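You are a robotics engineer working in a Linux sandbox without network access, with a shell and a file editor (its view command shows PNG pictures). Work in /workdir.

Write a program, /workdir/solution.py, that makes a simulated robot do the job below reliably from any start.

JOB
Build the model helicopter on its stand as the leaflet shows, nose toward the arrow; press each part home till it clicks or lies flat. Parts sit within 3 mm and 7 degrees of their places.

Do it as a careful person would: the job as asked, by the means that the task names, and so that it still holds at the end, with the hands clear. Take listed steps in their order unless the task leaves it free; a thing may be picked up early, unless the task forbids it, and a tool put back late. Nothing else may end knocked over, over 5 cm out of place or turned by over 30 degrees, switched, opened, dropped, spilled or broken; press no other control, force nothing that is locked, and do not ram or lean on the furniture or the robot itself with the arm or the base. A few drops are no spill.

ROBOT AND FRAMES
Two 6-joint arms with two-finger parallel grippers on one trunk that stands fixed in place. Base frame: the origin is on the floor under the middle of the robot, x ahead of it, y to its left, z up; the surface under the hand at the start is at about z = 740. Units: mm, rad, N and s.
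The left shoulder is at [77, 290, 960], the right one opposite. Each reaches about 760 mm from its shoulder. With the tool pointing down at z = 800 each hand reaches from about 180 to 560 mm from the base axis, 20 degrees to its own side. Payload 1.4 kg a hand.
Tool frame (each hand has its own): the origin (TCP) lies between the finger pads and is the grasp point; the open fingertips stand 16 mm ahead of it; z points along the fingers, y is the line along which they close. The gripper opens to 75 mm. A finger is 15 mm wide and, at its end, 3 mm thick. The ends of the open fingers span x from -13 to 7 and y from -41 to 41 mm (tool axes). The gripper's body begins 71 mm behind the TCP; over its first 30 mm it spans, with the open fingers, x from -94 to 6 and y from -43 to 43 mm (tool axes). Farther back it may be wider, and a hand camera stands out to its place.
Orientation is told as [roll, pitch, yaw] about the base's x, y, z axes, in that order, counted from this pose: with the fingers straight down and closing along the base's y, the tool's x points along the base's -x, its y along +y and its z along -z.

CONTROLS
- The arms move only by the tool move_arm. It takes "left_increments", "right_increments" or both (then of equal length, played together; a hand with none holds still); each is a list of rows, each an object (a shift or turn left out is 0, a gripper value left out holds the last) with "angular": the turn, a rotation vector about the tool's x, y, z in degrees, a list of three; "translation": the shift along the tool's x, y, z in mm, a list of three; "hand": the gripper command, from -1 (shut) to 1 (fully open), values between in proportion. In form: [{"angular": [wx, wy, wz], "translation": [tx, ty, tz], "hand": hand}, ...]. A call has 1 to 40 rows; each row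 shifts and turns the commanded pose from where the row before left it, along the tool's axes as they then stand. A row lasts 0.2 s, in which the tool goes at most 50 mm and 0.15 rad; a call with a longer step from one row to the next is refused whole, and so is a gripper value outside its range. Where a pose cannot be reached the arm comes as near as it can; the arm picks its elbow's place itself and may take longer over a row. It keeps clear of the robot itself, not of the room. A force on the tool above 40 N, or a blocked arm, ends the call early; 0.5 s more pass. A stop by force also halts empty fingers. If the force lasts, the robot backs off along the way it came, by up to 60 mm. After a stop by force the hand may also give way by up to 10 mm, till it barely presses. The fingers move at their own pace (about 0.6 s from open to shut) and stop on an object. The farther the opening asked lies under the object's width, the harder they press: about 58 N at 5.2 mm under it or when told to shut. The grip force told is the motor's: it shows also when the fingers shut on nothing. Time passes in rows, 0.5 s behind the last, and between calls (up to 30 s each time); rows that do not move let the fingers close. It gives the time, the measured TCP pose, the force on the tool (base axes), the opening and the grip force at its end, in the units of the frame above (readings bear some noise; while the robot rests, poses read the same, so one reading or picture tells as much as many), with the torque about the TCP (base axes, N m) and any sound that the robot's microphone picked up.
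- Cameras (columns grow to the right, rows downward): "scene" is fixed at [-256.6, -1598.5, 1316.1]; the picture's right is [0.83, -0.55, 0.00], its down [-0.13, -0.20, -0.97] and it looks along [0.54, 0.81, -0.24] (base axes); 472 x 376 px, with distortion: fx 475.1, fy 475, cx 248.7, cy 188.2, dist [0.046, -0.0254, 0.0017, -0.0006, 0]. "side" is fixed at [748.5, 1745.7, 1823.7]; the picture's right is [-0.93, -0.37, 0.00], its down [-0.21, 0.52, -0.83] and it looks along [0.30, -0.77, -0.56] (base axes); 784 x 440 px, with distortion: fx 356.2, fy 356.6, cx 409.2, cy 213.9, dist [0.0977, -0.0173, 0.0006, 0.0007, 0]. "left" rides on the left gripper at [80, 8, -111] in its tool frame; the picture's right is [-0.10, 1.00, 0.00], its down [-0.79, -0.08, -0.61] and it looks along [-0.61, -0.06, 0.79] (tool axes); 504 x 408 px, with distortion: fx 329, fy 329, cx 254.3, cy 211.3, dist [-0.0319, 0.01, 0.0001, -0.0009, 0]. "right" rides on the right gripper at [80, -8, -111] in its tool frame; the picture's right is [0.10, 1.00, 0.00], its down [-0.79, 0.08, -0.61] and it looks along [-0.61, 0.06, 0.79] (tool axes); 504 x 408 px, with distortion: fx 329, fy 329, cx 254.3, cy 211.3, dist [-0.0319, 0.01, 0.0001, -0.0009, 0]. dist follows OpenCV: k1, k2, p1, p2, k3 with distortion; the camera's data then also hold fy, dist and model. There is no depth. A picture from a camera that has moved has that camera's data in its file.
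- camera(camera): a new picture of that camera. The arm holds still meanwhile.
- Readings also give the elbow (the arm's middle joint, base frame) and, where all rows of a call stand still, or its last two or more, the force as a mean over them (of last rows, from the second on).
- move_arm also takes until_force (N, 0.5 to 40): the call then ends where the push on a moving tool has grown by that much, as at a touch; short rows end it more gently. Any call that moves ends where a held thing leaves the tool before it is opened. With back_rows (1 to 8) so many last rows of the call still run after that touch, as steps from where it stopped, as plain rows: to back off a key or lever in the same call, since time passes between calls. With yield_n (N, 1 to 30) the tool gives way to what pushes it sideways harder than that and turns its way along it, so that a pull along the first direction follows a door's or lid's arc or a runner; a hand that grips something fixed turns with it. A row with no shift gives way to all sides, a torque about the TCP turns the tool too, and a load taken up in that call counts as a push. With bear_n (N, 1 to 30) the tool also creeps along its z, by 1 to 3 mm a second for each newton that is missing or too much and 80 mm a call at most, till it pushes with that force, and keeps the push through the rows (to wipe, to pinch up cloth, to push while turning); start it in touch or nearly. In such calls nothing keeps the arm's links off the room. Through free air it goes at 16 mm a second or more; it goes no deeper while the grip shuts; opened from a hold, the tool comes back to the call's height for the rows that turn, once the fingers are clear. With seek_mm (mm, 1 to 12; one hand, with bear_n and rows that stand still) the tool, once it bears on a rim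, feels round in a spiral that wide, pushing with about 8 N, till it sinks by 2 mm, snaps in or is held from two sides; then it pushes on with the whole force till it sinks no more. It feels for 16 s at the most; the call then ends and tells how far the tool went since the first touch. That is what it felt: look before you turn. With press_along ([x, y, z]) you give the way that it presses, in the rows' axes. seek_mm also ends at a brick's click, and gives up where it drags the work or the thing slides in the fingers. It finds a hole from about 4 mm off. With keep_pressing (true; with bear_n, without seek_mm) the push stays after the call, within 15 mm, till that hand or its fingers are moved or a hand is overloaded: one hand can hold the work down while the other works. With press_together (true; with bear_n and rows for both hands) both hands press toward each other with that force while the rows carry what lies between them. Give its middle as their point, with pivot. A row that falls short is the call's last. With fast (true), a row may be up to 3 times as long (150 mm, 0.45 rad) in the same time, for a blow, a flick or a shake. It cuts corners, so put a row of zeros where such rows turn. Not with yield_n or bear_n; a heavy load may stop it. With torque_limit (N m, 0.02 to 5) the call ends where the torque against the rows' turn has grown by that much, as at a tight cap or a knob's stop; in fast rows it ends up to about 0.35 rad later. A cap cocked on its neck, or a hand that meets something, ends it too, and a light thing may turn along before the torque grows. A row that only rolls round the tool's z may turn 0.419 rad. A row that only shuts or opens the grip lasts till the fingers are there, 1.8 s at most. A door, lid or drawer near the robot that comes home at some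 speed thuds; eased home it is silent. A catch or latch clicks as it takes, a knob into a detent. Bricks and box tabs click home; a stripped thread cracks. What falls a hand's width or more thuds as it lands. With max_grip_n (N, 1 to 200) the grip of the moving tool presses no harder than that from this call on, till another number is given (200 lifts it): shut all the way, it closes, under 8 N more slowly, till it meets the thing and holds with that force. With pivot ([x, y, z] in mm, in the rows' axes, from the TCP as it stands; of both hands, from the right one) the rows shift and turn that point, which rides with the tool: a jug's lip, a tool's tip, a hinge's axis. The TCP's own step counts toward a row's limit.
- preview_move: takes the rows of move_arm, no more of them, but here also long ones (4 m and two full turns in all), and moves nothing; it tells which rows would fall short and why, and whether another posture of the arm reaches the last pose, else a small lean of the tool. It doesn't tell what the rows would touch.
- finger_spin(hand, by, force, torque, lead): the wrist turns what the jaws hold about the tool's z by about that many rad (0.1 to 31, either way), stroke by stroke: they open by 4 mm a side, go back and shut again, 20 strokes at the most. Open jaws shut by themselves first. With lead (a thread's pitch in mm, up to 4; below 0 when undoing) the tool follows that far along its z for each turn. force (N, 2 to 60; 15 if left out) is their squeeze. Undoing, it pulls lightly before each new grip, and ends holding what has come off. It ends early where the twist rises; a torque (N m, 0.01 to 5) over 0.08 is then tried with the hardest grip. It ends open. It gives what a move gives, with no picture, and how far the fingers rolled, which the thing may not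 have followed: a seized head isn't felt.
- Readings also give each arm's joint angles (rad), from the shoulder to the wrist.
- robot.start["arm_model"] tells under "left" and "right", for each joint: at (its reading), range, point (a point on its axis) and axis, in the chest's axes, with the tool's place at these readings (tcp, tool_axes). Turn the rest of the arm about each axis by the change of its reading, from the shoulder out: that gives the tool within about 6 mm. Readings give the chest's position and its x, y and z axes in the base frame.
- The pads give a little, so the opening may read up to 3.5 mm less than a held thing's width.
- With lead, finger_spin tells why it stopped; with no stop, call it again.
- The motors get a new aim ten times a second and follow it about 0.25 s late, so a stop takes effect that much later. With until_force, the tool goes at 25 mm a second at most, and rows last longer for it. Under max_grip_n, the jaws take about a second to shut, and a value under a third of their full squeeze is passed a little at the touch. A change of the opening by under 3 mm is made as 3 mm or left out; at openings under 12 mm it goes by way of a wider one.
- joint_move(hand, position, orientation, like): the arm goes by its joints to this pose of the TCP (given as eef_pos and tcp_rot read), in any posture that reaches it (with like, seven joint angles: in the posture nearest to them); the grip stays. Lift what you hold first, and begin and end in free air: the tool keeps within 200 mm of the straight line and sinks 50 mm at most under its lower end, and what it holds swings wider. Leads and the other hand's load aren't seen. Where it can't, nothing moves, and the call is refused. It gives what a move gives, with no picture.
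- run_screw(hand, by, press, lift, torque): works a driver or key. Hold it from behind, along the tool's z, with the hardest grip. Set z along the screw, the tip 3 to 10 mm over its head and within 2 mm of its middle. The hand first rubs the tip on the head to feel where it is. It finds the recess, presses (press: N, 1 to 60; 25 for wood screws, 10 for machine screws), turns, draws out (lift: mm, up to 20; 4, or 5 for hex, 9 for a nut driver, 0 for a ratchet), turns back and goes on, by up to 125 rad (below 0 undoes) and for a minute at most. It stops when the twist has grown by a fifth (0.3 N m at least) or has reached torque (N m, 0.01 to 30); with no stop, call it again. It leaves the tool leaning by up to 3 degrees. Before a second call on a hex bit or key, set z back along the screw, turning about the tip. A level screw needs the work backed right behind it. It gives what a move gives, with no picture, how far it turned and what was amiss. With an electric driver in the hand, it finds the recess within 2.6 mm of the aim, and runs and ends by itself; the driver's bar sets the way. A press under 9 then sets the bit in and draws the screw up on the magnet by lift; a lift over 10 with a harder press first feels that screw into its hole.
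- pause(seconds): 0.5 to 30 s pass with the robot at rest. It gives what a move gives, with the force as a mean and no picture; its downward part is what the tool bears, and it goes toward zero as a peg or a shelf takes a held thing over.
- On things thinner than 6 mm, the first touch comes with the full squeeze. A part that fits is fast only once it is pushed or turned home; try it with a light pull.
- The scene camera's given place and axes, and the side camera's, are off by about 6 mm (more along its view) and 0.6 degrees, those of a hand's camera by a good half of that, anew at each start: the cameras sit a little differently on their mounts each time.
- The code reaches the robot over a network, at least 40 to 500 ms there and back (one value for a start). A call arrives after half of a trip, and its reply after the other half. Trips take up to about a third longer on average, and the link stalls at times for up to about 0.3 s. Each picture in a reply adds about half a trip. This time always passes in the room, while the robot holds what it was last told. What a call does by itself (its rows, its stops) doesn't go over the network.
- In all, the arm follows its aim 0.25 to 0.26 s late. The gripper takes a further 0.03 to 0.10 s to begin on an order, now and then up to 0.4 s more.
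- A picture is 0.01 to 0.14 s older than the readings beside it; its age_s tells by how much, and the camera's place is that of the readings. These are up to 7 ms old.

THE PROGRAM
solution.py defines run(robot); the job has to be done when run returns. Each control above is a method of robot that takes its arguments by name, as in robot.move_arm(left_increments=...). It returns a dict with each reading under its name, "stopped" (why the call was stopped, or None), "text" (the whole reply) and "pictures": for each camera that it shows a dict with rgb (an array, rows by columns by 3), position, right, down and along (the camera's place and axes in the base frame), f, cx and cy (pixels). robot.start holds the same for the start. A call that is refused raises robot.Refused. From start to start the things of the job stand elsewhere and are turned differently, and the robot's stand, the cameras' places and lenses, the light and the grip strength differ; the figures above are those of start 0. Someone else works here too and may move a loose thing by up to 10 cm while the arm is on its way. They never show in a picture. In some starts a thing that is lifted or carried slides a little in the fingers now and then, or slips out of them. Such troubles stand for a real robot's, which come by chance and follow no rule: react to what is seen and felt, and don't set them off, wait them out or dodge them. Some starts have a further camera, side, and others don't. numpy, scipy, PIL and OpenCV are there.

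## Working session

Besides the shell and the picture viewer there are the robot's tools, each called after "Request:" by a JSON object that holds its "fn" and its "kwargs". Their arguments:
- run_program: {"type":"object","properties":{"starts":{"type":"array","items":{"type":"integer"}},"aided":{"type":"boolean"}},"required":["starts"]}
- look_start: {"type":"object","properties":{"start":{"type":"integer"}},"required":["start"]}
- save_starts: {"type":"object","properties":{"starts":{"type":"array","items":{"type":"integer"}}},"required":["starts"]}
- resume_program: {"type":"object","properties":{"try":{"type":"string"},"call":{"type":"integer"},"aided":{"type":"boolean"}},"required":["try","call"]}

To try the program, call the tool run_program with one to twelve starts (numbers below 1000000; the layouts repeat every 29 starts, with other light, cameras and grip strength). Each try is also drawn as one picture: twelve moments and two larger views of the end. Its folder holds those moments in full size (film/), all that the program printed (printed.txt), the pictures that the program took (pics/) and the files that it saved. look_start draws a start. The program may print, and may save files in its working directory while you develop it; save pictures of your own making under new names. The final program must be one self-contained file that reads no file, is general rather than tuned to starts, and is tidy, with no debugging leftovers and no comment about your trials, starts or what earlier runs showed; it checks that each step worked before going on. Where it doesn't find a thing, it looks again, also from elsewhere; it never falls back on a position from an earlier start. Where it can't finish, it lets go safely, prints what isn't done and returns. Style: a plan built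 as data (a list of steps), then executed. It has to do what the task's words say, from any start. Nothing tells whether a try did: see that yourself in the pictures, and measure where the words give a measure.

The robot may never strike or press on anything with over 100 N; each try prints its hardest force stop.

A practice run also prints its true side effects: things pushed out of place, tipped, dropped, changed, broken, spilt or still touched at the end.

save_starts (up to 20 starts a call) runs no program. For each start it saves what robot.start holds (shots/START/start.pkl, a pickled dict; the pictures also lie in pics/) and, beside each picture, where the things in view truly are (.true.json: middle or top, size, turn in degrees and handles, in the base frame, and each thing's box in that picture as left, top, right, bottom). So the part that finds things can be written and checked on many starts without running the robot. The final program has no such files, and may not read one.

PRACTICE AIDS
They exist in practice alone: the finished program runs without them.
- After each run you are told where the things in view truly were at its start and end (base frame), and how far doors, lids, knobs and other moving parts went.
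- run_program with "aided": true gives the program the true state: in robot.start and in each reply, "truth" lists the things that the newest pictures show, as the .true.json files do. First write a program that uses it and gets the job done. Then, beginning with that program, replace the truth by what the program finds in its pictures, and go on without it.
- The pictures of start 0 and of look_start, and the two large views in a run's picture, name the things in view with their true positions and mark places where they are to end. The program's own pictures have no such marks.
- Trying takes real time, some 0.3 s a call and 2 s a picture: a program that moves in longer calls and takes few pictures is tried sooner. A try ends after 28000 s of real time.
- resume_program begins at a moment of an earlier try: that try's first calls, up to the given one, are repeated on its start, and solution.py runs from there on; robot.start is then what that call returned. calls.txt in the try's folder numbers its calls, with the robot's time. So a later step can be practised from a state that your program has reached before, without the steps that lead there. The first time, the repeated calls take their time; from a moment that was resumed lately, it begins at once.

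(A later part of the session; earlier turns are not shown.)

```bash
cd /workdir; cat src/d_vision.py src/e_calibration.py
```

```text
from c_parts import *
# ---------------------------------------------------------------- pictures

COLOURS = [None, "dark", "light", "slate", "red", "blue", "green", "gold", "brown"]


def sample(image, uv):
    uv = uv.astype(np.float32)
    return cv2.remap(image, uv[..., 0], uv[..., 1], cv2.INTER_LINEAR, borderMode=cv2.BORDER_REPLICATE)


def table_colour(images):
    """The commonest colour in the half of these pictures that the fingers leave free."""
    logs = np.log(np.vstack([image[:len(image) // 2:3, ::3].reshape(-1, 3) for image in images]) + 8.0)
    tint = logs - logs[:, 1:2]
    near = np.ones(len(logs), bool)
    for width in (0.25, 0.12, 0.06):
        near = norm(tint - np.median(tint[near], axis=0)) < width
    return np.median(tint[near], axis=0) + np.median(logs[near, 1])


class Picture:
    """A hand camera's picture, freed of distortion, with the joint angles at which it was taken."""

    def __init__(self, data, side, opening, table, held=None):
        K = np.array([[data["f"], 0, data["cx"]], [0, data.get("fy", data["f"]), data["cy"]], [0, 0, 1]])
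        self.f, self.c, self.size = np.diag(K)[:2], K[:2, 2], np.array(data["rgb"].shape[1::-1])
        maps = cv2.initUndistortRectifyMap(K, np.array(data.get("dist", [0] * 5), float), None, K,
                                           tuple(self.size), cv2.CV_32FC1)
        rgb = cv2.remap(data["rgb"].astype(np.float32), *maps, cv2.INTER_CUBIC, borderMode=cv2.BORDER_REPLICATE)
        self.rgb = cv2.GaussianBlur(np.clip(rgb, 0, 255), (0, 0), 0.6)
        axes = Rotation.from_matrix(np.array([data["right"], data["down"], data["along"]]).T).as_matrix()
        self.q = backward(side, pose(axes, data["position"]) @ inv(CAMERA_MOUNT[side]))[0]
        self.side, self.opening, self.table, self.held, self.maps = side, opening, table, held, None
        self.layers = [self.rgb]

    def shared_with(self, other):
        """This picture with only the edges that the other one has too: those of what rides with the hand."""
        shared = copy(self)
        shared.layers = [self.rgb, other.rgb]
        return shared

    def project(self, points):
        return points[..., :2] / np.maximum(points[..., 2:], 1.0) * self.f + self.c

    def rays(self, uv):
        return np.c_[(np.asarray(uv, float) - self.c) / self.f, np.ones(len(uv))]

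    def inside(self, uv, border=3):
        return ((uv > border) & (uv < self.size - 1 - border)).all(-1)

    def colour_maps(self):
        """For each of COLOURS, how well each pixel fits it, from 0 to 255; the first is the bare table."""
        if self.maps is None:
            logs = np.log(self.rgb + 8) - self.table
            a, b, light = logs[..., 0] - logs[..., 1], logs[..., 2] - logs[..., 1], logs.mean(-1)
            cool, plain = 0.87 * b - 0.5 * a, ramp(np.abs(0.87 * a + 0.5 * b), 0.18, 0.1)
            self.maps = np.uint8(255 * np.array([
                ramp(np.hypot(a, b / 1.4), 0.09, 0.045) * ramp(light, -0.95, -0.6),
                ramp(light, -0.4, -0.65) * plain * ramp(cool, 0.55, 0.42),
                ramp(light, -0.7, -0.35) * plain * ramp(cool, 0.04, 0.12) * ramp(cool, 0.42, 0.34),
                ramp(light, -1.0, -0.7) * plain * ramp(cool, 0.28, 0.35) * ramp(cool, 0.62, 0.52),
                ramp(a, 0.12, 0.3) * ramp(b, -0.15, -0.03),
                ramp(cool, 0.42, 0.55),
                ramp(a, -0.08, -0.2) * ramp(b, 0.1, 0.0),
                ramp(b, -0.1, -0.28) * ramp(a, -0.25, -0.15),
                ramp(a, 0.04, 0.09) * ramp(a, 0.33, 0.25) * ramp(b, 0.04, -0.02) * ramp(b, -0.4, -0.28)], np.float32))
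        return self.maps

    def covered(self, shapes, margin):
        """The pixels behind these (shape, pose in the camera's frame) pairs."""
        mask = np.zeros(self.size[::-1], np.uint8)
        for shape, T in shapes:
            for corners, _ in shape.pieces:
                points = move(T, corners)
                if points[:, 2].min() > 5:
                    cv2.fillConvexPoly(mask, cv2.convexHull(self.project(points).round().astype(np.int32)), 1)
        return cv2.dilate(mask, np.ones((2 * margin + 1,) * 2, np.uint8)) > 0


def visible_edges(picture, shape, T, others=(), outline_only=False):
    """The edge samples of a shape at pose T (camera frame) that the picture should show."""
    k = shape.exposed(inv(T)[:3, 3], outline_only)
    X = move(T, shape.point[k])
    keep = (X[:, 2] > 30) & picture.inside(picture.project(X))
    for other, place, grow in others:
        keep &= other.hit(inv(place)[:3, 3], X @ place[:3, :3], grow)[0] > 0.999
    return k[keep]


def edge_profiles(picture, shape, T, k, reach):
    """Contrast across each edge sample, how a twist of the shape moves the sample, and its weight."""
    X = move(T, shape.point[k])
    uv = picture.project(X)
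    along = picture.project(X + shape.tangent[k] @ T[:3, :3].T) - uv
    t = unit(along)
    n = t[:, ::-1] * [1, -1]
    steps = np.arange(-reach - 1, reach + 1.01, 0.5)
    places = uv[:, None] + steps[:, None] * n[:, None]
    shades = np.array([sum(sample(rgb, places + a * t[:, None]) for a in (-1, 0, 1)) / 3 for rgb in picture.layers])
    slopes = norm(shades[:, :, 2:] - shades[:, :, :-2])
    slope, contrast = slopes.min(0), (slopes / ((shades[:, :, 2:] + shades[:, :, :-2]).mean(3) / 2 + 25)).min(0)
    a = n * picture.f / X[:, 2:]
    g = np.c_[a, -(a * X[:, :2]).sum(1) / X[:, 2]] @ T[:3, :3]
    weight = np.minimum(norm(along) * shape.length[k] / 3, 1)
    return steps[1:-1], slope, contrast, np.c_[np.cross(shape.point[k], g), g], weight


def nearest_edges(steps, slope, contrast, reach):
    """Offset and strength of the likeliest edge in each profile."""
    peak = (slope[:, 1:-1] >= slope[:, 2:]) & (slope[:, 1:-1] > slope[:, :-2])
    strength = peak * contrast[:, 1:-1]
    j = (strength / (strength + 0.15) * np.exp(-(steps[1:-1] / reach) ** 2)).argmax(1)
    i = np.arange(len(j))
    a, b, c = slope[i, j], slope[i, j + 1], slope[i, j + 2]
    offset = steps[j + 1] + np.clip(0.25 * (a - c) / np.minimum(a - 2 * b + c, -1e-6), -0.5, 0.5)
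    return offset, strength[i, j] ** 2 / (strength[i, j] ** 2 + 0.08 ** 2)


def fuse(A, cov_a, B, cov_b):
    """The pose and covariance from two independent estimates."""
    gain = cov_a @ np.linalg.inv(cov_a + cov_b)
    return A @ twist(gain @ untwist(inv(A) @ B)), cov_a - gain @ cov_a


class Fit:
    """The pose (camera frame) at which a shape's edges lie best on a picture's, near a guess with a covariance."""

    def __init__(self, picture, shape, guess, cov, others=(), outline_only=False):
        self.T, self.cov, self.quality, self.seen = guess, cov, 0.0, 0.0
        self.guess = guess  # DEV
        prior = np.linalg.inv(cov)
        for reach in (None, 3.0, 2.0, 1.5, 1.5):
            if reach != 1.5:
                k = visible_edges(picture, shape, self.T, others, outline_only)
            if len(k) < 8:
                return
            if reach is None:
                self.T = guess @ twist(self.search(picture, shape, k[::1 + len(k) // 500], cov))
                continue
            steps, slope, contrast, J, weight = edge_profiles(picture, shape, self.T, k, reach)
            offset, strength = nearest_edges(steps, slope, contrast, reach)
            away, step = untwist(inv(guess) @ self.T), np.zeros(6)
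            for _ in range(3):
                w = weight * strength / (1 + ((offset - J @ step) / (0.35 * reach)) ** 2)
                info, pull = J.T @ (J * w[:, None]), J.T @ (w * offset)
                step = np.linalg.solve(info + prior, pull - prior @ away)
            self.T = self.T @ twist(step)
        self.seen = weight.sum()
        self.quality = (weight * strength * (np.abs(offset - J @ step) < 1)).sum() / self.seen
        self.settle(shape.point[k], info, pull - info @ step, guess)

    def settle(self, points, info, pull, guess):
        """Weighs the fit against the guess; an outline that is slightly too wide makes a thing seem nearer."""
        X, eye = move(self.T, points), inv(self.T)[:3, 3] - points.mean(0)
        size = norm(unit(X) - unit(X.mean(0))).mean() * norm(eye)
        depth = np.r_[0, 0, 0, eye] * (0.003 + 0.0005 * norm(eye) / size)
        self.own_cov = np.linalg.inv(info + np.linalg.inv(spread(20, 50)))
        self.own = self.T @ twist(self.own_cov @ pull)
        self.own_cov = self.own_cov + np.outer(depth, depth) + spread(6 / size, 0.08)
        self.T, self.cov = fuse(guess, self.cov, self.own, self.own_cov)

    def search(self, picture, shape, k, cov):
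        """Tries twists drawn from the covariance, ever closer round the best of them."""
        J = edge_profiles(picture, shape, self.T, k, 0)[3]
        reach = np.clip(np.ceil(3 * np.percentile(np.sqrt(((J @ cov) * J).sum(1)), 90)), 2, 40)
        steps, _, contrast, J, weight = edge_profiles(picture, shape, self.T, k, reach)
        strength = contrast / (contrast + 0.12)
        strength -= ndimage.uniform_filter1d(strength, 17, axis=1)
        root, dice, best = np.linalg.cholesky(cov), np.random.default_rng(0), np.zeros((1, 6))
        for width, keep in ((1.0, 24), (0.4, 12), (0.16, 6), (0.07, 1)):
            blurred = ndimage.gaussian_filter1d(strength, max(0.3 * width * reach, 0.5), axis=1)
            tries = np.vstack([best, np.repeat(best, 900 // len(best), 0) + width * dice.normal(size=(900 // len(best) * len(best), 6))])
            index = np.clip(np.round(2 * (tries @ root.T @ J.T - steps[0])), 0, len(steps) - 1).astype(int)
            score = blurred[np.arange(len(k)), index] @ weight
            best = tries[np.argsort(0.004 * abs(score.max()) * (tries ** 2).sum(1) - score)[:keep]]
        return root @ best[0]


class Finder:
    """Finds things that lie on the table in one picture, by their colours."""

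    def __init__(self, picture, camera, hidden):
        self.picture, self.camera, self.view = picture, camera, inv(camera)
        self.scale = picture.f[0] / (1.15 * (camera[2, 3] - TABLE))
        self.maps = picture.colour_maps() * ~hidden
        self.known = np.pad(~hidden[2:-2, 2:-2], 2)
        wide = np.ones((2 * int(round(2.5 * self.scale)) + 1,) * 2, np.uint8)
        self.rough = np.array([self.maps[0]] + [cv2.dilate(m, wide) for m in self.maps[1:]])

    def scores(self, shape, rest, turn, spots, maps):
        """How well the shape, resting so and turned so, fits the picture at each of these spots."""
        T = placed(*spots.mean(0), turn, rest)
        points, colours = shape.looks(move(inv(T), self.camera[:3, 3]) - shape.middle)
        X = move(self.view @ placed(0, 0, turn, rest), points) + (spots @ self.view[:3, :2].T)[:, None]
        u, v = np.moveaxis(np.clip(self.picture.project(X) + 0.5, 0, self.picture.size - 1).astype(int), -1, 0)
        layer = np.array([COLOURS.index(c) for c in colours])
        match, known, own = maps[layer, v, u] / 255, self.known[v, u], layer > 0
        inner, outer = ((match * known)[:, k].sum(1) / (known[:, k].sum(1) + 1e-6) for k in (own, ~own))
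        return inner * np.sqrt(outer) * ramp(known.mean(1), 0.3, 0.75) * (0.8 + 0.2 * known.mean(1))

    def shown(self, shape, T):
        """The share of a shape at pose T that the picture shows."""
        X = move(self.view @ T, shape.probes)
        u, v = np.clip(self.picture.project(X) + 0.5, 0, self.picture.size - 1).astype(int).T
        share = (self.known[v, u] & (X[:, 2] > 30)).mean()
        return share * ramp(share, 0.3, 0.8)

    def agreement(self, shape, T):
        around = np.array(list(product((0, -1.5, 1.5), repeat=2)))
        return self.scores(shape, shift(-T[0, 3], -T[1, 3], 0) @ T, 0, T[:2, 3] + around, self.maps).max()

    def polish(self, shape, rest, x, y, turn):
        around = np.array([[i, j] for i in (0, -1, 1) for j in (0, -1, 1)])
        for step in (3.0, 2.0, 2.0, 1.0, 1.0):
            turns = turn + np.array([0, -1, 1]) * min(1.5 * step / shape.radius, 0.2)
            centre = np.array([x, y]) + move(placed(0, 0, turn, rest), shape.middle)[:2]
            spots = [centre - move(placed(0, 0, t, rest), shape.middle)[:2] + step * around for t in turns]
            scores = np.array([self.scores(shape, rest, t, s, self.maps) for t, s in zip(turns, spots)])
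            i, j = np.unravel_index(scores.argmax(), scores.shape)
            (x, y), turn = spots[i][j], turns[i]
        return scores.max(), placed(x, y, turn, rest)

    def find(self, shape, rests, near=None, within=np.inf):
        """The likeliest (score, pose) pairs; the search starts from the colour of the shape's first solid."""
        key = self.maps[COLOURS.index(shape.pieces[0][1])] > 100
        size = int(self.scale * (60 + shape.radius))
        key &= cv2.blur(self.maps[0], (size, size)) > 30 * cv2.blur(self.known.astype(np.float32), (size, size))
        v, u = np.nonzero(key)
        cell = max(2, int(4 * self.scale))
        first = np.unique(v // cell * 1000 + u // cell, return_index=True)[1]
        rays = self.picture.rays(np.c_[u[first], v[first]]) @ self.camera[:3, :3].T
        rays, found = rays[rays[:, 2] < -0.3], []
        for rest, period in rests:
            anchor = move(rest, shape.solids[0][1])
            seeds = self.camera[:2, 3] + rays[:, :2] * (anchor[2] - self.camera[2, 3]) / rays[:, 2:]
            seeds = seeds[(seeds[:, 0] > 120) & (seeds[:, 0] < 850)]
            if near is not None:
                seeds = seeds[norm(seeds - near[:2]) < within + shape.radius]
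            patch = np.unique(np.round(seeds / 150), axis=0, return_inverse=True)[1].ravel()
            for group in (seeds[patch == i] for i in range(patch.max(initial=-1) + 1)):
                turns = np.arange(0, max(period, 0.01), min(7 / shape.radius, 0.4))
                spots = [group - (rz(t) @ anchor)[:2] for t in turns]
                scores = np.array([self.scores(shape, rest, t, s, self.rough) for t, s in zip(turns, spots)])
                for _ in range(3):
                    i, j = np.unravel_index(scores.argmax(), scores.shape)
                    if scores[i, j] > 0.4:
                        found.append((scores[i, j], rest, *spots[i][j], turns[i]))
                    scores[np.ix_(np.cos(turns - turns[i]) > 0.5, norm(group - group[j]) < 15)] = 0
        found.sort(key=lambda f: -f[0])
        return sorted((self.polish(shape, *f[1:]) for f in found[:10]), key=lambda f: -f[0])
from d_vision import *
# ---------------------------------------------------------------- where the hands truly are

# The errors of an arm: six joint offsets, six sags under its weight, twists of its foot and of its camera.
USUAL_ERRORS = np.r_[np.zeros(6), 0, 0.5, 0.3, 0.85, -0.55, np.zeros(13)] * DEG
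ERROR_DOUBT = np.r_[np.full(6, 1.8 * DEG), np.full(6, 0.25 * DEG), np.full(3, 0.5 * DEG), 1.5, 1.5, 3,
                    np.full(3, 0.35 * DEG), 2.5, 2.5, 4.5]
PICTURE_DOUBT = spread(0.12, 0.45)


class Landmark:
    """A thing at rest on the table, for as long as it stays where it is."""

    def __init__(self, T):
        self.T, self.column = T, None

    def freedom(self):
        """Its own twists for a turn about the vertical and for shifts along x and y."""
        R = self.T[:3, :3]
        return np.array([np.r_[R[2], 0, 0, 0], np.r_[0, 0, 0, R[0]], np.r_[0, 0, 0, R[1]]]).T


class Calibration:
    """The errors of both arms and their cameras, solved together with the landmarks' places."""

    def __init__(self):
        self.errors = dict.fromkeys(SIDE, USUAL_ERRORS)
        self.columns = {side: 24 * i + np.arange(24) for i, side in enumerate(SIDE)}
        self.cov, self.landmarks, self.sightings = np.diag(np.tile(ERROR_DOUBT, 2) ** 2), [], []

    def mount(self, side):
        return CAMERA_MOUNT[side] @ twist(self.errors[side][18:])

    def foot(self, side):
        return shift(*shoulder(side)) @ twist(self.errors[side][12:18]) @ shift(*-shoulder(side))

    def slack(self, side, q):
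        return self.errors[side][:6] + self.errors[side][6:12] * weight_on_joints(q)

    def tool(self, side, q):
        return self.foot(side) @ forward(side, q + self.slack(side, q))

    def camera(self, picture):
        return self.tool(picture.side, picture.q) @ self.mount(picture.side)

    def reading(self, side, T):
        """The joint readings at which the tool truly has the pose T, and how far they are inside the limits."""
        q, room = backward(side, inv(self.foot(side)) @ T)
        q = q - self.slack(side, q - self.slack(side, q))
        return q, np.minimum(room, np.minimum(q - JOINT_LOW, JOINT_HIGH - q).min(-1))

    def predict(self, side, q, landmark):
        """The pose in the camera's frame of a landmark (None: the fingers), and its derivatives."""
        J, k = np.zeros((6, len(self.cov))), self.columns[side]
        seen = inv(self.mount(side))
        if landmark:
            T, points, axes = chain(side, q + self.slack(side, q))
            local = inv(self.foot(side)) @ landmark.T
            seen, back = seen @ inv(T) @ local, -adjoint(inv(local))
            joints = back @ np.c_[axes, np.cross(points, axes)].T
            J[:, k[:18]] = np.c_[joints, joints * weight_on_joints(q), back @ adjoint(shift(*shoulder(side)))]
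            if landmark.column:
                J[:, landmark.column:landmark.column + 3] = landmark.freedom()
        J[:, k[18:]] = -adjoint(inv(seen))
        return seen, J

    def expect(self, picture, landmark):
        """The pose that this picture should show, with its covariance."""
        seen, J = self.predict(picture.side, picture.q, landmark)
        return seen, J @ self.cov @ J.T + carry(inv(seen), PICTURE_DOUBT) * (1 if landmark else 0.1)

    def add(self, picture, landmark, fit):
        if landmark and not landmark.column:
            landmark.column = len(self.cov)
            self.landmarks.append(landmark)
            self.cov = np.pad(self.cov, (0, 3))
            self.cov[-3:, -3:] = np.diag([0.1, 5, 5]) ** 2
        cov = fit.own_cov + carry(inv(fit.own), PICTURE_DOUBT) * bool(landmark)
        self.sightings.append((picture.side, picture.q, landmark, inv(fit.own), cov))

    def solve(self, rounds=2):
        """Gauss-Newton steps in which sightings that disagree count less."""
        prior = np.r_[np.tile(ERROR_DOUBT, 2) ** -2, np.tile([1, 1e-4, 1e-4], len(self.landmarks))]
        for _ in range(rounds):
            H, g = np.diag(prior), np.zeros(len(prior))
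            g[:48] = prior[:48] * np.concatenate([self.errors[side] - USUAL_ERRORS for side in SIDE])
            for side, q, landmark, back, cov in self.sightings:
                seen, J = self.predict(side, q, landmark)
                miss = untwist(back @ seen)
                discord = miss @ np.linalg.solve(cov + J @ self.cov @ J.T, miss)
                trust = np.linalg.solve(cov, J).T * (discord < 300) / (1 + discord / 15)
                H += trust @ J
                g += trust @ miss
            self.cov = np.linalg.inv(H)
            step = -self.cov @ g
            self.errors = {side: self.errors[side] + step[k] for side, k in self.columns.items()}
            for mark in self.landmarks:
                mark.T = mark.T @ twist(mark.freedom() @ step[mark.column:mark.column + 3])
```

```bash
cd /workdir; cat src/f_world.py src/g_planner.py
```

```text
from e_calibration import *
# ---------------------------------------------------------------- what is on the table

CELL = 5.0
GRID = np.stack(np.meshgrid(np.arange(100, 950, CELL), np.arange(-800, 800, CELL), indexing="ij"), -1)


def on_grid(field, points):
    cells = np.clip(np.round((points[..., :2] - GRID[0, 0]) / CELL).astype(int), 0, np.array(field.shape) - 1)
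    return field[cells[..., 0], cells[..., 1]]


def body_cost(points):
    """The cost of sets of points for being near the robot's chest plate, or its mast and shoulders."""
    depths = [np.minimum(front - points[..., 0], top - points[..., 2]).max(-1) for front, top in ((185, 885), (115, 1010))]
    return (np.maximum(0, np.maximum(*depths)) / 6) ** 2


class Thing(Landmark):
    """A thing at rest; sunk: how deep it sits in or on another; later: the cost of fetching it when its turn comes."""

    def __init__(self, kind, T, sunk=0.0):
        super().__init__(T)
        self.kind, self.sunk, self.later = kind, sunk, None


class Fitted:
    """A part of the model, which goes where the stand goes."""

    def __init__(self, step, stand):
        self.step, self.kind, self.place, self.stand = step, step.kind, place_on_stand(step), stand

    @property
    def T(self):
        return self.stand.T @ self.place


class World:
    """The things in view, the model as far as it is built, and the ground that other things take up.

    It also remembers grips that failed, tool poses that a hand could not get to, and things that were not really there.
    """

    def __init__(self):
        self.cal, self.things, self.stand, self.fitted = Calibration(), [], None, []
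        self.room, self.safe_height = np.full(GRID.shape[:2], 100.0), TABLE + 140
        self.clicks, self.mishaps, self.blocked, self.illusions = 0, [], [], []

    def model(self):
        return [self.stand] + self.fitted

    def set_stand(self, stand):
        self.things = [stand] + self.fitted + [thing for thing in self.things if thing not in self.model() + [stand]]
        self.stand, stand.kind = stand, STAND
        for part in self.fitted:
            part.stand = stand

    def seat(self, step):
        return self.stand.T @ place_on_stand(step)

    def loose(self, kind):
        return [thing for thing in self.things if thing.kind is kind and thing not in self.fitted]

    def done(self):
        return tuple(step for step in PLAN if any(part.step is step for part in self.fitted))

    def todo(self):
        return [step for step in PLAN if step not in self.done()]

    def steps_before(self, step):
        return self.todo()[:self.todo().index(step)]

    def missing(self):
        """The kinds of which fewer parts are known than the steps still need."""
        needed = [step.kind for step in self.todo()]
        return [kind for kind in dict.fromkeys(needed) if len(self.loose(kind)) < needed.count(kind)]

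    def build(self, step):
        self.fitted.append(Fitted(step, self.stand))
        self.things.append(self.fitted[-1])
        return self.fitted[-1]

    def unbuild(self, part):
        self.fitted.remove(part)
        self.things.remove(part)

    def after(self, steps, spare=None, keep=False):
        """The world as it will be after these steps, or (keep) with their parts also where they lie now."""
        later = copy(self)
        later.things, later.fitted = list(self.things), list(self.fitted)
        for step in steps:
            for used in [thing for thing in later.loose(step.kind) if thing is not spare and not keep][:1]:
                later.things.remove(used)
            later.build(step)
        return later

    def gap(self, shape, T, limit, ignore=None):
        """The gap between a shape at pose T and the things, up to a limit."""
        for thing in self.things:
            if thing is not ignore and limit > 0:
                limit = thing.kind.shape.gap(shape, inv(thing.T) @ T, limit)
        return limit

    def crowding(self, points):
        """The cost of sets of points for being near the robot's own body, or over ground that is not bare table."""
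        inside = np.maximum(0, 12 - on_grid(self.room, points).min(-1))
        return (inside / 22) ** 2 + body_cost(points)

    def strain(self, side, *tools):
        """The cost of tool poses for bringing the arm near its limits or the room, the worst of the sets given."""
        room = self.cal.reading(side, np.array(tools))[1].min(0)
        cost = np.where(room > 0.02, 2 * ramp(room, 0.3, 0) ** 2, np.inf) + self.crowding(wrist_corners(side, tools[0]))
        return cost + sum(6 * ramp(unlikeness(np.array(tools), T, 120).min(0), 1.0, 0.4)
                          for hand, T in self.blocked if hand == side)

    def free_rests(self, kind, lies, ignore):
        """Poses at which a part could be put down with room round it: some for each rest and turn."""
        taken = self.room <= 0
        for thing in self.things:
            if thing is not ignore:
                cells = np.round((move(thing.T, thing.kind.shape.probes)[:, :2] - GRID[0, 0]) / CELL).astype(np.int32)
                taken |= cv2.fillConvexPoly(np.zeros(taken.shape, np.uint8), cv2.convexHull(cells[:, ::-1].copy()), 1) > 0
        free = ndimage.distance_transform_edt(~taken & (GRID[..., 0] > 200)) * CELL
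        spots, rests = GRID[30:85:4, 70:251:4].reshape(-1, 2), []
        for rest, period in lies:
            for turn in np.arange(0, max(period, 0.01), 30 * DEG):
                outline = move(placed(0, 0, turn, rest), kind.shape.probes[::7])[:, :2]
                around = on_grid(free, spots[:, None] + outline).min(1)
                for y in (-260, 0, 260):
                    score = np.minimum(around, 60) - norm((spots - (380, y)) * (1, 1.5)) / 7 - 1000 * (around < 18)
                    if score.max() > -100:
                        rests.append(placed(*spots[score.argmax()], turn, rest))
        return rests
from f_world import *
# ---------------------------------------------------------------- planning

MOVE_COST = 4.0
TAKE_MARGIN, LEAVE_MARGIN = 11, 7
HOVER = 30.0
HULL = np.vstack([corners for corners, _ in both_fingers(FINGER + [FINGER_BASE], 0.01)] + HOUSING)
HULL_SLIDE = np.sign(HULL[:, 1]) * (HULL[:, 2] > -73) * (np.abs(HULL[:, 1]) < 40) / 2
HULL_ROOM = 1.5 + 5 * ramp(HULL[:, 2], 0, -60)
PUSH_TURNS = np.array([rz(aside * DEG) @ ry(-lean * DEG) @ rz(roll * DEG) @ FINGERS_DOWN for aside, lean, roll
                       in product(range(-100, 101, 25), range(15, 56, 5), (-105, -80, -40, 0, 40, 80, 105))])


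def hull_points(tools, openings):
    """The gripper's corners in the base frame, for any number of poses and openings."""
    axes = np.float32(np.swapaxes(tools[..., :3, :], -1, -2))
    points = np.float32(HULL) @ axes[..., :3, :] + axes[..., 3:, :]
    points += np.float32(np.multiply.outer(openings, HULL_SLIDE))[..., None] * axes[..., 1:2, :]
    return points


def tightness(gap):
    return 0.25 * (5 - gap) ** 2 if gap > 1.2 else np.inf


def skews(kind, T, taking):
    """The turns, as rotation vectors, that the shutting jaws may give a resting part.

    A rotor tips on its hub as a blade is pinched, and tips back when let go; a short part that is taken squares up.
    """
    if kind in ROTORS and T[2, 2] > 0.9:
        return np.outer((0, -24, 24, -31, 31, -38, 38), T[:3, 0]) * DEG
    if taking and kind.shape.radius < 69 and (kind.folds < ROUND or T[2, 2] < 0.9):
        return np.outer((0, -18, 18, -33, 33), UP) * DEG
    return np.zeros((1, 3))


class Station:
    """A pose at which a part is taken or left, with what each hand, grip and turn of the part costs there."""

    def __init__(self, planner, world, T, rise=HOVER, seat=False, taking=False):
        self.planner, self.world, self.T, self.rise, self.seat, self.checked = planner, world, T, rise, seat, set()
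        kind, grips, parts = planner.kind, planner.grips, T @ planner.kind.turns
        turns = Rotation.from_rotvec(np.zeros((1, 3)) if seat else skews(kind, T, taking))
        R = turns.as_matrix()
        down, tilt = (np.einsum("saj,gj->gsa", R[:, 2] @ parts[:, :3, :3], grips[:, :3, axis]) for axis in (2, 1))
        usable = (planner.fits | (not seat))[:, None] & ((planner.widths[:, None] < 3) | (R[:, 2, 2] > 0.99))
        g, turn, a = np.nonzero((down < -0.15) & (np.abs(tilt) * planner.widths[:, None, None] < 8) & usable[:, None])
        tools, skew, tipped = parts[turn] @ grips[g], turns.magnitude()[a], R[a, 2, 2] < 0.99
        middles = tools[:, :3, 3] + 8 * tools[:, :3, 2]
        tools[:, :3, :3] = R[a] @ tools[:, :3, :3]
        tools[:, :3, 3] = middles - 8 * tools[:, :3, 2] + (5 * tipped * np.sign(tools[:, 2, 1]))[:, None] * tools[:, :3, 1]
        openings = np.where(tipped, planner.widths[g] + 4, (planner.widths[g] + 16 * np.sin(skew)) / np.cos(skew))
        openings += LEAVE_MARGIN if seat else TAKE_MARGIN
        points = hull_points(tools, openings)
        low = (points[..., 2] - TABLE - HULL_ROOM).min(1)
        keep = np.flatnonzero(low > -7 * (g == len(kind.grips)) - tipped)
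        self.grip, self.turn, self.skew, self.tools, self.openings = (a[keep] for a in (g, turn, skew, tools, openings.clip(0, 75)))
        lean, tilt = np.arccos(-self.tools[:, 2, 2].clip(-1, 1)), np.arcsin(self.tools[:, 2, 1])
        cost = (lean / (0.65 if seat else 1.0)) ** 2 + (tilt * planner.widths[self.grip] / 5) ** 2
        cost += seat * (6 * ramp(-self.tools[:, 2, 0], 0.26, 0.67) + body_cost(points[keep] - (22, 0, 20)))
        cost += (self.skew / 0.3) ** 2 + 1.5 * (self.skew != 0) - 2.5 * tipped[keep]
        cost += 2.2 * ramp(low[keep], 2, -7) + world.crowding(points[keep])
        self.cost = np.array([cost + world.strain(side, self.tools, lifted(self.tools, rise), backed(self.tools, rise)) for side in SIDE])
        self.gather()

    def gather(self):
        self.best = np.full((len(SIDE), len(self.planner.grips)), np.inf)
        for best, cost in zip(self.best, self.cost):
            np.minimum.at(best, self.grip, cost)

    def overhang(self, shape, tool):
        """The cost of passing close by the model on the way down to a tool pose, and of the model blocking the view."""
        gap, hidden = 14, False
        eyes = [move(backed(tool, height), CAMERA_MOUNT["left"][:3, 3] * (1, 0, 1)) for height in (0, HOVER)]
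        for height, part in product(range(0, 181, 30), self.world.fitted[2:]):
            gap = part.kind.shape.gap(shape, inv(part.T) @ lifted(tool, height), gap) if gap > 0 else 0
        for eye, part in product(eyes, self.world.fitted):
            hidden |= part.kind.shape.hit(move(inv(part.T), eye), (move(tool, [[0, 0, 8]]) - eye) @ part.T[:3, :3], 3)[0][0] < 1
        return 12 * ramp(gap, 14, 0) ** 2 + 2.5 * hidden

    def confirm(self, k):
        """Adds the cost of near misses to a choice; tells whether that had been done before."""
        if k in self.checked:
            return True
        planner, tool, g = self.planner, self.tools[k], self.grip[k]
        shape = gripper(round(self.openings[k]))
        if planner.grip_is_free(g):
            part, way = self.T @ planner.kind.turns[self.turn[k]], [backed(tool, h) for h in np.arange(0, self.rise + 1, 10)]
            gap = min(planner.kind.shape.gap(shape, inv(part) @ T, 3.5) for T in way[:4]) + 1.5
            gap = max(gap, 2 * (g == len(planner.kind.grips)))
            for T in way:
                gap = self.world.gap(shape, T, gap, planner.part)
            self.cost[:, k] += tightness(gap) + (0 if self.seat else self.overhang(shape, tool))
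        else:
            self.cost[:, self.grip == g] = np.inf
        self.checked.add(k)
        self.gather()
        return False


class Pick:
    """One hand's cheapest use of a grip at a station."""

    def __init__(self, station, hand, grip):
        planner, k = station.planner, np.where(station.grip == grip, station.cost[hand], np.inf).argmin()
        self.station, self.index, self.side = station, k, list(SIDE)[hand]
        self.tool, self.opening, self.skew = station.tools[k], station.openings[k], station.skew[k]
        self.grip, self.width, self.fits = planner.grips[grip], planner.widths[grip], planner.fits[grip]
        self.part = self.tool @ inv(self.grip)


class Push:
    """A stroke with shut fingers at a part's middle that slides it from a place where it cannot be gripped to a better one."""

    def __init__(self, world, part, heading, distance):
        (behind, aside, _), shape = rz(heading).T, part.kind.shape
        middle = move(part.T, shape.middle)
        points = move(part.T, shape.probes) - middle
        inline = points[np.abs(points @ aside) < 7]
        spot, height = middle + (inline @ behind).max() * behind, middle[2] + inline[:, 2].max() - TABLE
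        R = rz(heading) @ PUSH_TURNS
        overhang = np.maximum(0, R[:, :, 2] @ behind / -R[:, 2, 2])
        R, overhang = R[overhang < 1.05], overhang[overhang < 1.05]
        tools, ends = np.tile(np.eye(4), (2, len(R), 1, 1))
        for poses, back in ((tools, 7 + 0.8 * height * overhang), (ends, np.full(len(R), 2 - distance))):
            tips = spot + np.outer(back, behind)
            tips[:, 2] = TABLE + 3 + np.abs(R[:, 2, :2]) @ (5.6, 2.8)
            poses[:, :3, :3], poses[:, :3, 3] = R, tips - 16 * R[:, :, 2]
        way, points = [shift(*-length * behind) @ part.T for length in np.linspace(0, distance, 6)], hull_points(tools, 0.0)
        cost = 2 * MOVE_COST + distance / 30 + 3 * np.arccos(-tools[:, 2, 2]) ** 2
        cost += world.crowding(np.hstack([points, hull_points(ends, 0.0)])) + 6 * sum(world.gap(shape, T, 2, part) < 2 for T in way[1:])
        cost[(points[..., 2] - TABLE < HULL_ROOM).any(1)] = np.inf
        costs = np.array([cost + world.strain(side, tools, lifted(tools, HOVER), ends) for side in SIDE])
        self.cost, self.after = np.inf, way[-1]
        for hand, k in zip(*np.unravel_index(costs.argsort(axis=None)[:60], costs.shape)):
            if costs[hand, k] >= self.cost:
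                break
            gap = shape.gap(gripper(0), inv(part.T) @ tools[k], 5)
            for share in np.linspace(0, 1, 10) if gap > 1.2 else ():
                gap = world.gap(gripper(0), tools[k] + share * (ends[k] - tools[k]), gap, part)
            if costs[hand, k] + tightness(gap) < self.cost:
                self.cost, self.side, self.tool, self.end = costs[hand, k] + tightness(gap), list(SIDE)[hand], tools[k], ends[k]


class Planner:
    """Finds the cheapest way of a part to its seat: straight there, or by way of one or two rests on the table.

    If other steps come first, the part has to be put down where it can be taken again after them.
    """

    def __init__(self, world, step, part=None, held=None):
        self.world, self.kind, self.part, self.held = world, step.kind, part, held
        self.first, self.free = world.steps_before(step), {}
        grips = self.kind.grips + ([(held.grip, held.width, 0, held.fits)] if held else [])
        self.grips, self.widths, self.costs, self.fits = (np.array(column) for column in zip(*grips))
        self.costs += sum(1.5 * ramp(unlikeness(self.grips, grip, 20), 0.6, 0.1)
                          for kind, grip in world.mishaps if kind is self.kind)
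        later = world.after(self.first, part)
        self.goal = Station(self, later, later.seat(step), step.entry + 10, seat=True)
        self.rests, self.lies = [], 0

    def grip_is_free(self, g):
        if g not in self.free:
            shut = gripper(round(self.widths[g]) + 2)
            self.free[g] = g == len(self.kind.grips) or self.kind.shape.gap(shut, self.grips[g], 1) > 0
        return self.free[g]

    def cheapest(self, start):
        """The cost and the picks, taking and leaving in turn, that are cheapest by what is known so far."""
        first = start.best if start else np.full_like(self.goal.best, np.inf)
        if self.held:
            first[list(SIDE).index(self.held.side), -1] = 0
        onward, layers = [self.goal.best + self.costs + MOVE_COST], []
        table = np.array([station.best for station in self.rests])
        for _ in range(2 if self.rests else 0):
            layers.append(table + (table + onward[-1]).min((1, 2), keepdims=True))
            onward.append(layers[-1].min(0) + self.costs + MOVE_COST)
        totals = first + np.array(onward)
        totals[0] += np.inf if self.first else 0
        level, hand, grip = np.unravel_index(totals.argmin(), totals.shape)
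        if np.isinf(totals.min()):
            return np.inf, []
        picks = [Pick(start, hand, grip)] if start else []
        for i in reversed(range(level)):
            station = self.rests[layers[i][:, hand, grip].argmin()]
            picks.append(Pick(station, hand, grip))
            hand, grip = np.unravel_index((station.best + onward[i]).argmin(), station.best.shape)
            picks.append(Pick(station, hand, grip))
        return totals.min(), picks + [Pick(self.goal, hand, grip)]

    def search(self, T=None):
        start = None
        if self.part:
            start = Station(self, self.world, T, taking=True)
            if np.isinf(start.best.min()):
                return np.inf, []
        while True:
            cost, picks = self.cheapest(start)
            if all([pick.station.confirm(pick.index) for pick in picks]):
                lies = self.kind.any_rests + self.kind.perches if np.isinf(cost) and self.lies else self.kind.rests
                if cost < 2 * MOVE_COST + 1 or len(lies) <= self.lies:
                    return cost, picks
                crowded = self.world.after(self.first, self.part, keep=True)
                self.rests += [Station(self, crowded, rest) for rest in crowded.free_rests(self.kind, lies[self.lies:], self.part)]
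                self.lies = len(lies)

    def solve(self):
        """The least cost and its moves: picks, after a push if that helps."""
        cost, moves = self.search(self.part and self.part.T)
        if self.part and not self.part.sunk and cost > (8 if self.kind in ROTORS else 6) * MOVE_COST:
            pushes = [Push(self.world, self.part, heading * DEG, distance) for heading, distance in product(range(0, 360, 40), (45, 80))]
            for push in sorted(pushes, key=lambda push: push.cost):
                if push.cost + MOVE_COST < cost:
                    onward, picks = self.search(push.after)
                    if push.cost + onward < cost:
                        cost, moves = push.cost + onward, [push] + picks
        return cost, moves
```

```bash
cd /workdir; cat src/h_sight.py
```

```text
from g_planner import *
# ---------------------------------------------------------------- seeing the things

GOOD_FIT = 0.4


@cache
def hand_outline(opening):
    housing = box(-100, 8, -48 - opening / 2, 48 + opening / 2, -80, -44)
    return Shape(both_fingers(FINGER, opening) + [(housing, "dark")], 99)


def on_table(thing, turn, travel):
    """Covariance for a thing that may have turned and slid on the table."""
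    return thing.freedom() @ np.diag([turn * DEG, travel, travel]) ** 2 @ thing.freedom().T


def better(narrow, wide, lead):
    """Of two fits, the one from the wider search only if it is clearly better."""
    return wide if wide.quality > narrow.quality + lead else narrow


def fit_turned(picture, kind, T, cov, screens, span):
    """The best fit; for a part that spins, of guesses that are turned by up to so many degrees."""
    if kind not in SPINNING:
        return Fit(picture, kind.shape, T, cov, screens)
    fits = {turn: Fit(picture, kind.shape, T @ pose(rz(turn * DEG)), cov + spread([0, 0, 2.5], 0), screens)
            for turn in range(-span, span + 1, 6)}
    most = max(fit.seen for fit in fits.values()) + 1
    return fits[max(fits, key=lambda turn: fits[turn].quality * (fits[turn].seen / most) ** 0.3 - 0.03 * abs(turn) / span)]


class Held:
    """A step's part in a hand; grip is the tool's pose in the part's frame, doubt the covariance of the part's pose."""

    def __init__(self, step, pick, grip, doubt, width):
        self.step, self.kind, self.side, self.fits = step, step.kind, pick.side, pick.fits
        self.origin, self.planned = pick.part, pick.grip
        self.grip, self.taken, self.doubt, self.width = grip, grip, doubt, width
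        self.tries, self.stand_checked = 0, False


class Sight:
    """Finds and measures the world's things in pictures."""

    def __init__(self, world):
        self.world, self.cal = world, world.cal

    def hand(self, picture):
        return hand_outline(round(picture.opening)), inv(self.cal.mount(picture.side))

    def screens(self, picture, shape, T, ignore):
        """What may stand between the camera and a shape at pose T: the hand, its load and other things."""
        view, middle = inv(self.cal.camera(picture)), move(T, shape.middle)
        found = [(*self.hand(picture), 0.7)]
        others = [(thing.kind.shape, view @ thing.T) for thing in self.world.things if thing not in ignore]
        if picture.held and picture.held not in ignore:
            others.append((picture.held.kind.shape, found[0][1] @ inv(picture.held.grip)))
        for other, place in others:
            there = move(place, other.middle)
            if norm(unit(there) - unit(middle)) < other.radius / norm(there) + shape.radius / norm(middle) + 0.05:
                found.append((other, place, 0.0))
        return found

    def hidden(self, picture):
        """The pixels that the hand and the known things take up."""
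        T, view = inv(self.cal.mount(picture.side)), inv(self.cal.camera(picture))
        load = [(picture.held.kind.shape, T @ inv(picture.held.grip))] if picture.held else []
        mask = picture.covered([(fingers(round(picture.opening)), T)] + load, 3)
        mask |= picture.covered([(thing.kind.shape, view @ thing.T) for thing in self.world.things], 3)
        mask[int(picture.project(move(T, [5, 0, -46]))[1]):] = True
        return mask

    def learn_mount(self, picture):
        """Places the camera on its hand by the outline of the empty fingers."""
        T, cov = self.cal.expect(picture, None)
        housing = Shape(hand_outline(round(picture.opening)).pieces[-1:], 99)
        fit = Fit(picture, fingers(round(picture.opening, 1)), T, cov, [(housing, T, 0)], outline_only=True)
        if fit.quality > 0.5:
            self.cal.add(picture, None, fit)
            self.cal.solve()

    def fit(self, picture, thing, doubt):
        T, cov = self.cal.expect(picture, thing)
        return Fit(picture, thing.kind.shape, T, cov + doubt, self.screens(picture, thing.kind.shape, T, [thing]))

    def shows(self, picture, thing):
        """Whether enough of a thing's place lies open to the camera to tell if it is there."""
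        return self.fit(picture, thing, 0).seen > 18

    def measure(self, picture, thing):
        """Refines a resting thing's place and the calibration; gives the fit if the thing is where it was thought."""
        fit = self.fit(picture, thing, 0 if thing.column else on_table(thing, 3, 2))
        record("measure", picture, thing.kind, fit)  # DEV
        if fit.quality > GOOD_FIT and fit.seen > 12:
            self.cal.add(picture, thing, fit)
            self.cal.solve()
            return fit

    def locate(self, picture, thing):
        """Where this picture shows a resting thing, for the hand that took it; None if it is not near its place."""
        wide = self.fit(picture, thing, spread(1, 2) + on_table(thing, 4, 3))
        fit = self.measure(picture, thing)
        if wide.quality > max(0.5, fit.quality + 0.15 if fit else 0) and wide.seen > 12:
            log("wide", fit and fit.quality, wide.quality)  # DEV
            record("wide", picture, thing.kind, wide)  # DEV
            fit = wide
        return fit and self.cal.camera(picture) @ fit.T

    def measure_grip(self, picture, step, part, pick):
        """How a part that still rests in its place sits between the shut fingers, or None if it does not."""
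        if abs(picture.opening - pick.width + 1) > 3.5 + 25 * pick.skew:
            return None
        mount, resting, shape = self.cal.mount(pick.side), Landmark(pick.part), part.kind.shape
        T, cov = self.cal.expect(picture, resting)
        in_jaws = carry(pick.grip, spread([1.5, 4, 1.5], [2.5, 0.4, 2.5])) + on_table(resting, 20 * pick.skew, 0)
        cov += on_table(resting, 1.5 + 200 * pick.skew, 1.5) + spread(40 * abs(pick.tool[2, 1]) / pick.width, 0.3)
        T, cov = fuse(inv(pick.grip @ mount), in_jaws, T, cov)
        screens = self.screens(picture, shape, T, [part])
        fits = Fit(picture, shape, T, cov, screens), fit_turned(picture, part.kind, T, cov + on_table(resting, 3, 2.5), screens, 18)
        fit = better(*fits, 0.1)
        record("grip", picture, part.kind, fit)  # DEV
        log("grip", untwist(inv(pick.grip) @ inv(mount @ fit.T)) / ([DEG] * 3 + [1] * 3), "q", fit.quality, int(fit.seen), [round(f.quality, 2) for f in fits])  # DEV
        return Held(step, pick, inv(mount @ fit.T), fit.cov, picture.opening)

    def follow_grip(self, picture, held):
        """Brings a held part's place in the hand up to date; tells whether the part is there at all.

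        Weak signs of a slide count only after a failed try.
        """
        shape, mount = held.kind.shape, self.cal.mount(held.side)
        T = inv(held.taken @ mount)
        screens = self.screens(picture, shape, T, [held])
        creep = spread([0.3, 0.7, 0.3], [0.3, 0.1, 0.3])
        slip = spread([1.5, 6, 3] if shape.radius > 25 else 2, [3, 0.3, 3])
        firm = Fit(picture, shape, T, held.doubt + carry(held.grip, creep) + spread([0, 0, held.kind in SPINNING], 0), screens)
        slid = fit_turned(picture, held.kind, T, held.doubt + carry(held.grip, slip), screens, 12)
        log("   held q", firm.quality, slid.quality, int(firm.seen), untwist(inv(held.taken) @ inv(mount @ slid.T)) / ([DEG] * 3 + [1] * 3))  # DEV
        record("before", picture, None, held.kind.name, held.taken, held.doubt, held.grip, mount, screens and None)  # DEV
        if picture.opening < 0.3 and firm.quality < 0.25:
            return False
        if slid.quality > 1.4 * firm.quality + 0.03:
            firm, held.taken, held.doubt = slid, inv(mount @ slid.T), slid.cov
            log("slid")  # DEV
        fit = better(firm, slid, 0.04) if held.tries == 1 else firm
        record("held", picture, held.kind, fit)  # DEV
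        held.grip = inv(mount @ fit.T)
        return True

    def fit_model(self, picture):
        """The fit of the stand with what is on it; follows the stand if it has slid a little."""
        stand, shape = self.world.stand, model_after(self.world.done()).shape
        T, cov = self.cal.expect(picture, stand)
        screens = self.screens(picture, shape, T, [part for part in self.world.model() if part.kind not in SPINNING])
        fit = Fit(picture, shape, T, cov + on_table(stand, 1.5, 2.5), screens)
        record("model", picture, model_after(self.world.done()), fit)  # DEV
        log("   model", untwist(inv(T) @ fit.T) / ([DEG] * 3 + [1] * 3), "q", fit.quality, int(fit.seen))  # DEV
        slide = stand.freedom().T @ untwist(inv(T) @ fit.T)
        if fit.quality > GOOD_FIT and (abs(slide[0]) > 1.5 * DEG or norm(slide[1:]) > 3):
            log("stand moved")  # DEV
            self.world.set_stand(Thing(STAND, stand.T @ twist(stand.freedom() @ slide)))
            self.cal.add(picture, self.world.stand, fit)
            self.cal.solve()
        return fit

    def fit_part(self, picture, model, part, play, span=6, height=0):
        """The fit of one part of the model, starting from that of the whole."""
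        place = lifted(inv(self.world.stand.T) @ part.T, height)
        T, cov = model.T @ place, carry(inv(place), model.cov) + play
        fit = fit_turned(picture, part.kind, T, cov, self.screens(picture, part.kind.shape, T, [part]), span)
        record("locate", picture, part.kind, fit)  # DEV
        log("   locate", part.kind.name, untwist(inv(T) @ fit.T) / ([DEG] * 3 + [1] * 3), "q", fit.quality, int(fit.seen))  # DEV
        return fit

    def seat(self, picture, model, step):
        """Where this picture shows a step's seat, for the hand that took it."""
        host = next(part for part in self.world.model() if part.kind is step.host)
        return self.cal.camera(picture) @ self.fit_part(picture, model, host, spread([0.4, 0.4, 1], [0.7, 0.7, 0.5])).T @ step.seat

    def misplacement(self, picture, part):
        """How far the picture shows a fitted part off its place, as a twist; None if it does not show it there."""
        model = self.fit_model(picture)
        for heights, span, tilt in (([0], 6, 2), (np.arange(0, part.step.entry + 4, 7), 90, 4)):
            fit = max((self.fit_part(picture, model, part, spread([tilt, tilt, 3], [2, 2, 3]), span, height) for height in heights),
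                      key=lambda fit: fit.quality * (fit.seen > 12))
            offset = part.kind.offset(model.T @ part.place, fit.T)
            log("RESULT", part.kind.name, offset / ([DEG] * 3 + [1] * 3), "q %.2f %.2f" % (model.quality, fit.quality))  # DEV
            if fit.quality > 0.55 and fit.seen > 12 and norm(offset[3:5]) < 5:
                return offset

    def judge(self, kind, T, finders):
        """A guess refined in the pictures that show it best, and how well all pictures bear it out.

        A guess that overlaps a known thing cannot lie flat on the table; it may be propped up on that thing.
        """
        thing, shape, qualities = Thing(kind, T), kind.shape, []
        views = sorted(((finder.shown(shape, T) / norm(finder.camera[:3, 3] - T[:3, 3]), i)
                        for i, finder in enumerate(finders)), reverse=True)
        finders = [finders[i] for share, i in views if share > 0.55 * views[0][0]]
        if not finders:
            return 0.0, thing, []
        propped = self.world.gap(shape, T, 1) < -1.5
        doubt = on_table(thing, 400 / shape.radius, 3) + propped * carry(shift(*shape.middle), spread(5, 5))
        for finder in finders[:2 + propped]:
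            fit = self.fit(finder.picture, thing, doubt)
            seen = untwist(inv(thing.T) @ finder.camera @ fit.T)
            thing.T = thing.T @ twist(seen if propped else thing.freedom() @ thing.freedom().T @ seen)
            qualities.append(fit.quality)
            doubt = on_table(thing, 2, 1) + propped * fit.cov
        colour = np.mean([finder.agreement(shape, thing.T) for finder in finders])
        record("judge", finders[0].picture, kind, thing.T[:3, 3], colour, qualities)  # DEV
        odds = 0.7 ** sum(other.kind is kind and kind.alike(other.T, thing.T) for other in self.world.illusions)
        odds *= ramp(move(thing.T, shape.vertices)[:, 2].min(), TABLE - 6, TABLE - 2) * (1 - 0.1 / len(finders))
        return odds * colour * np.mean(qualities), thing, [finder.picture for finder in finders]

    def find(self, kinds, pictures, near=None, within=np.inf, tumbled=False, least=0.25):
        """Looks for one more thing of one of these kinds, and adds it to the world if it is there."""
        finders = [Finder(picture, self.cal.camera(picture), self.hidden(picture)) for picture in pictures]
        searches = [(kind, kind.rests, 1.0) for kind in kinds]
        searches += [(kind, kind.any_rests[len(kind.rests):], 0.85) for kind in kinds if tumbled]
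        judged = []
        for kind, rests, odds in searches:
            guesses = [guess for finder in finders for guess in finder.find(kind.shape, rests, near, within)]
            guesses.sort(key=lambda guess: -guess[0])
            distinct = []
            for score, T in guesses:
                if score > max(0.3, guesses[0][0] - 0.3) and not any(kind.alike(T, other) for other in distinct):
                    distinct.append(T)
            judged += [(odds * score, *rest) for score, *rest in (self.judge(kind, T, finders) for T in distinct[:7])]
        score, thing, views = max(judged, key=lambda j: j[0], default=(0, None, None))
        log("find", thing and thing.kind.name, " ".join("%.2f" % j[0] for j in judged), thing and thing.T[:3, 3])  # DEV
        if score < least:
            return None
        for picture in views[:2]:
            self.measure(picture, thing)
        if thing.kind is BLOCK_WITH_SHAFT:
            self.world.things.append(Thing(BLOCK, thing.T))
            thing = Thing(SHAFT, thing.T @ IN_BLOCK, sunk=24)
        self.world.things.append(thing)
        return thing

    def find_model(self, pictures):
        """Looks for the stand with all that is on it; tells whether it is there."""
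        world, things = self.world, self.world.things
        world.things = [thing for thing in things if thing not in world.model()]
        found = self.find([model_after(world.done())], pictures)
        world.things = things
        if found:
            world.set_stand(found)
        return bool(found)

    def map_ground(self, pictures, smallest):
        """Marks patches of ground over some size that no picture shows as bare table or as one of the known things."""
        bare = GRID[..., 0] < 230
        cells = np.dstack([GRID, np.full(GRID.shape[:2], TABLE)])
        for picture in pictures:
            view = inv(self.cal.camera(picture))
            known = picture.covered([(thing.kind.shape, view @ thing.T) for thing in self.world.things], 4)
            free = np.maximum(picture.colour_maps()[0] / 255, known) * (known | ~self.hidden(picture))
            seen = move(view, cells)
            uv = picture.project(seen)
            bare |= (sample(cv2.medianBlur(free.astype(np.float32), 5), uv) > 0.4) & picture.inside(uv) & (seen[..., 2] > 0)
        for size, operation in ((5, cv2.MORPH_OPEN), (round(smallest / CELL), cv2.MORPH_CLOSE)):
            bare = cv2.morphologyEx(bare.astype(np.uint8), operation, np.ones((size, size), np.uint8)) > 0
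        self.world.room = CELL * (ndimage.distance_transform_edt(bare) - ndimage.distance_transform_edt(~bare))
```

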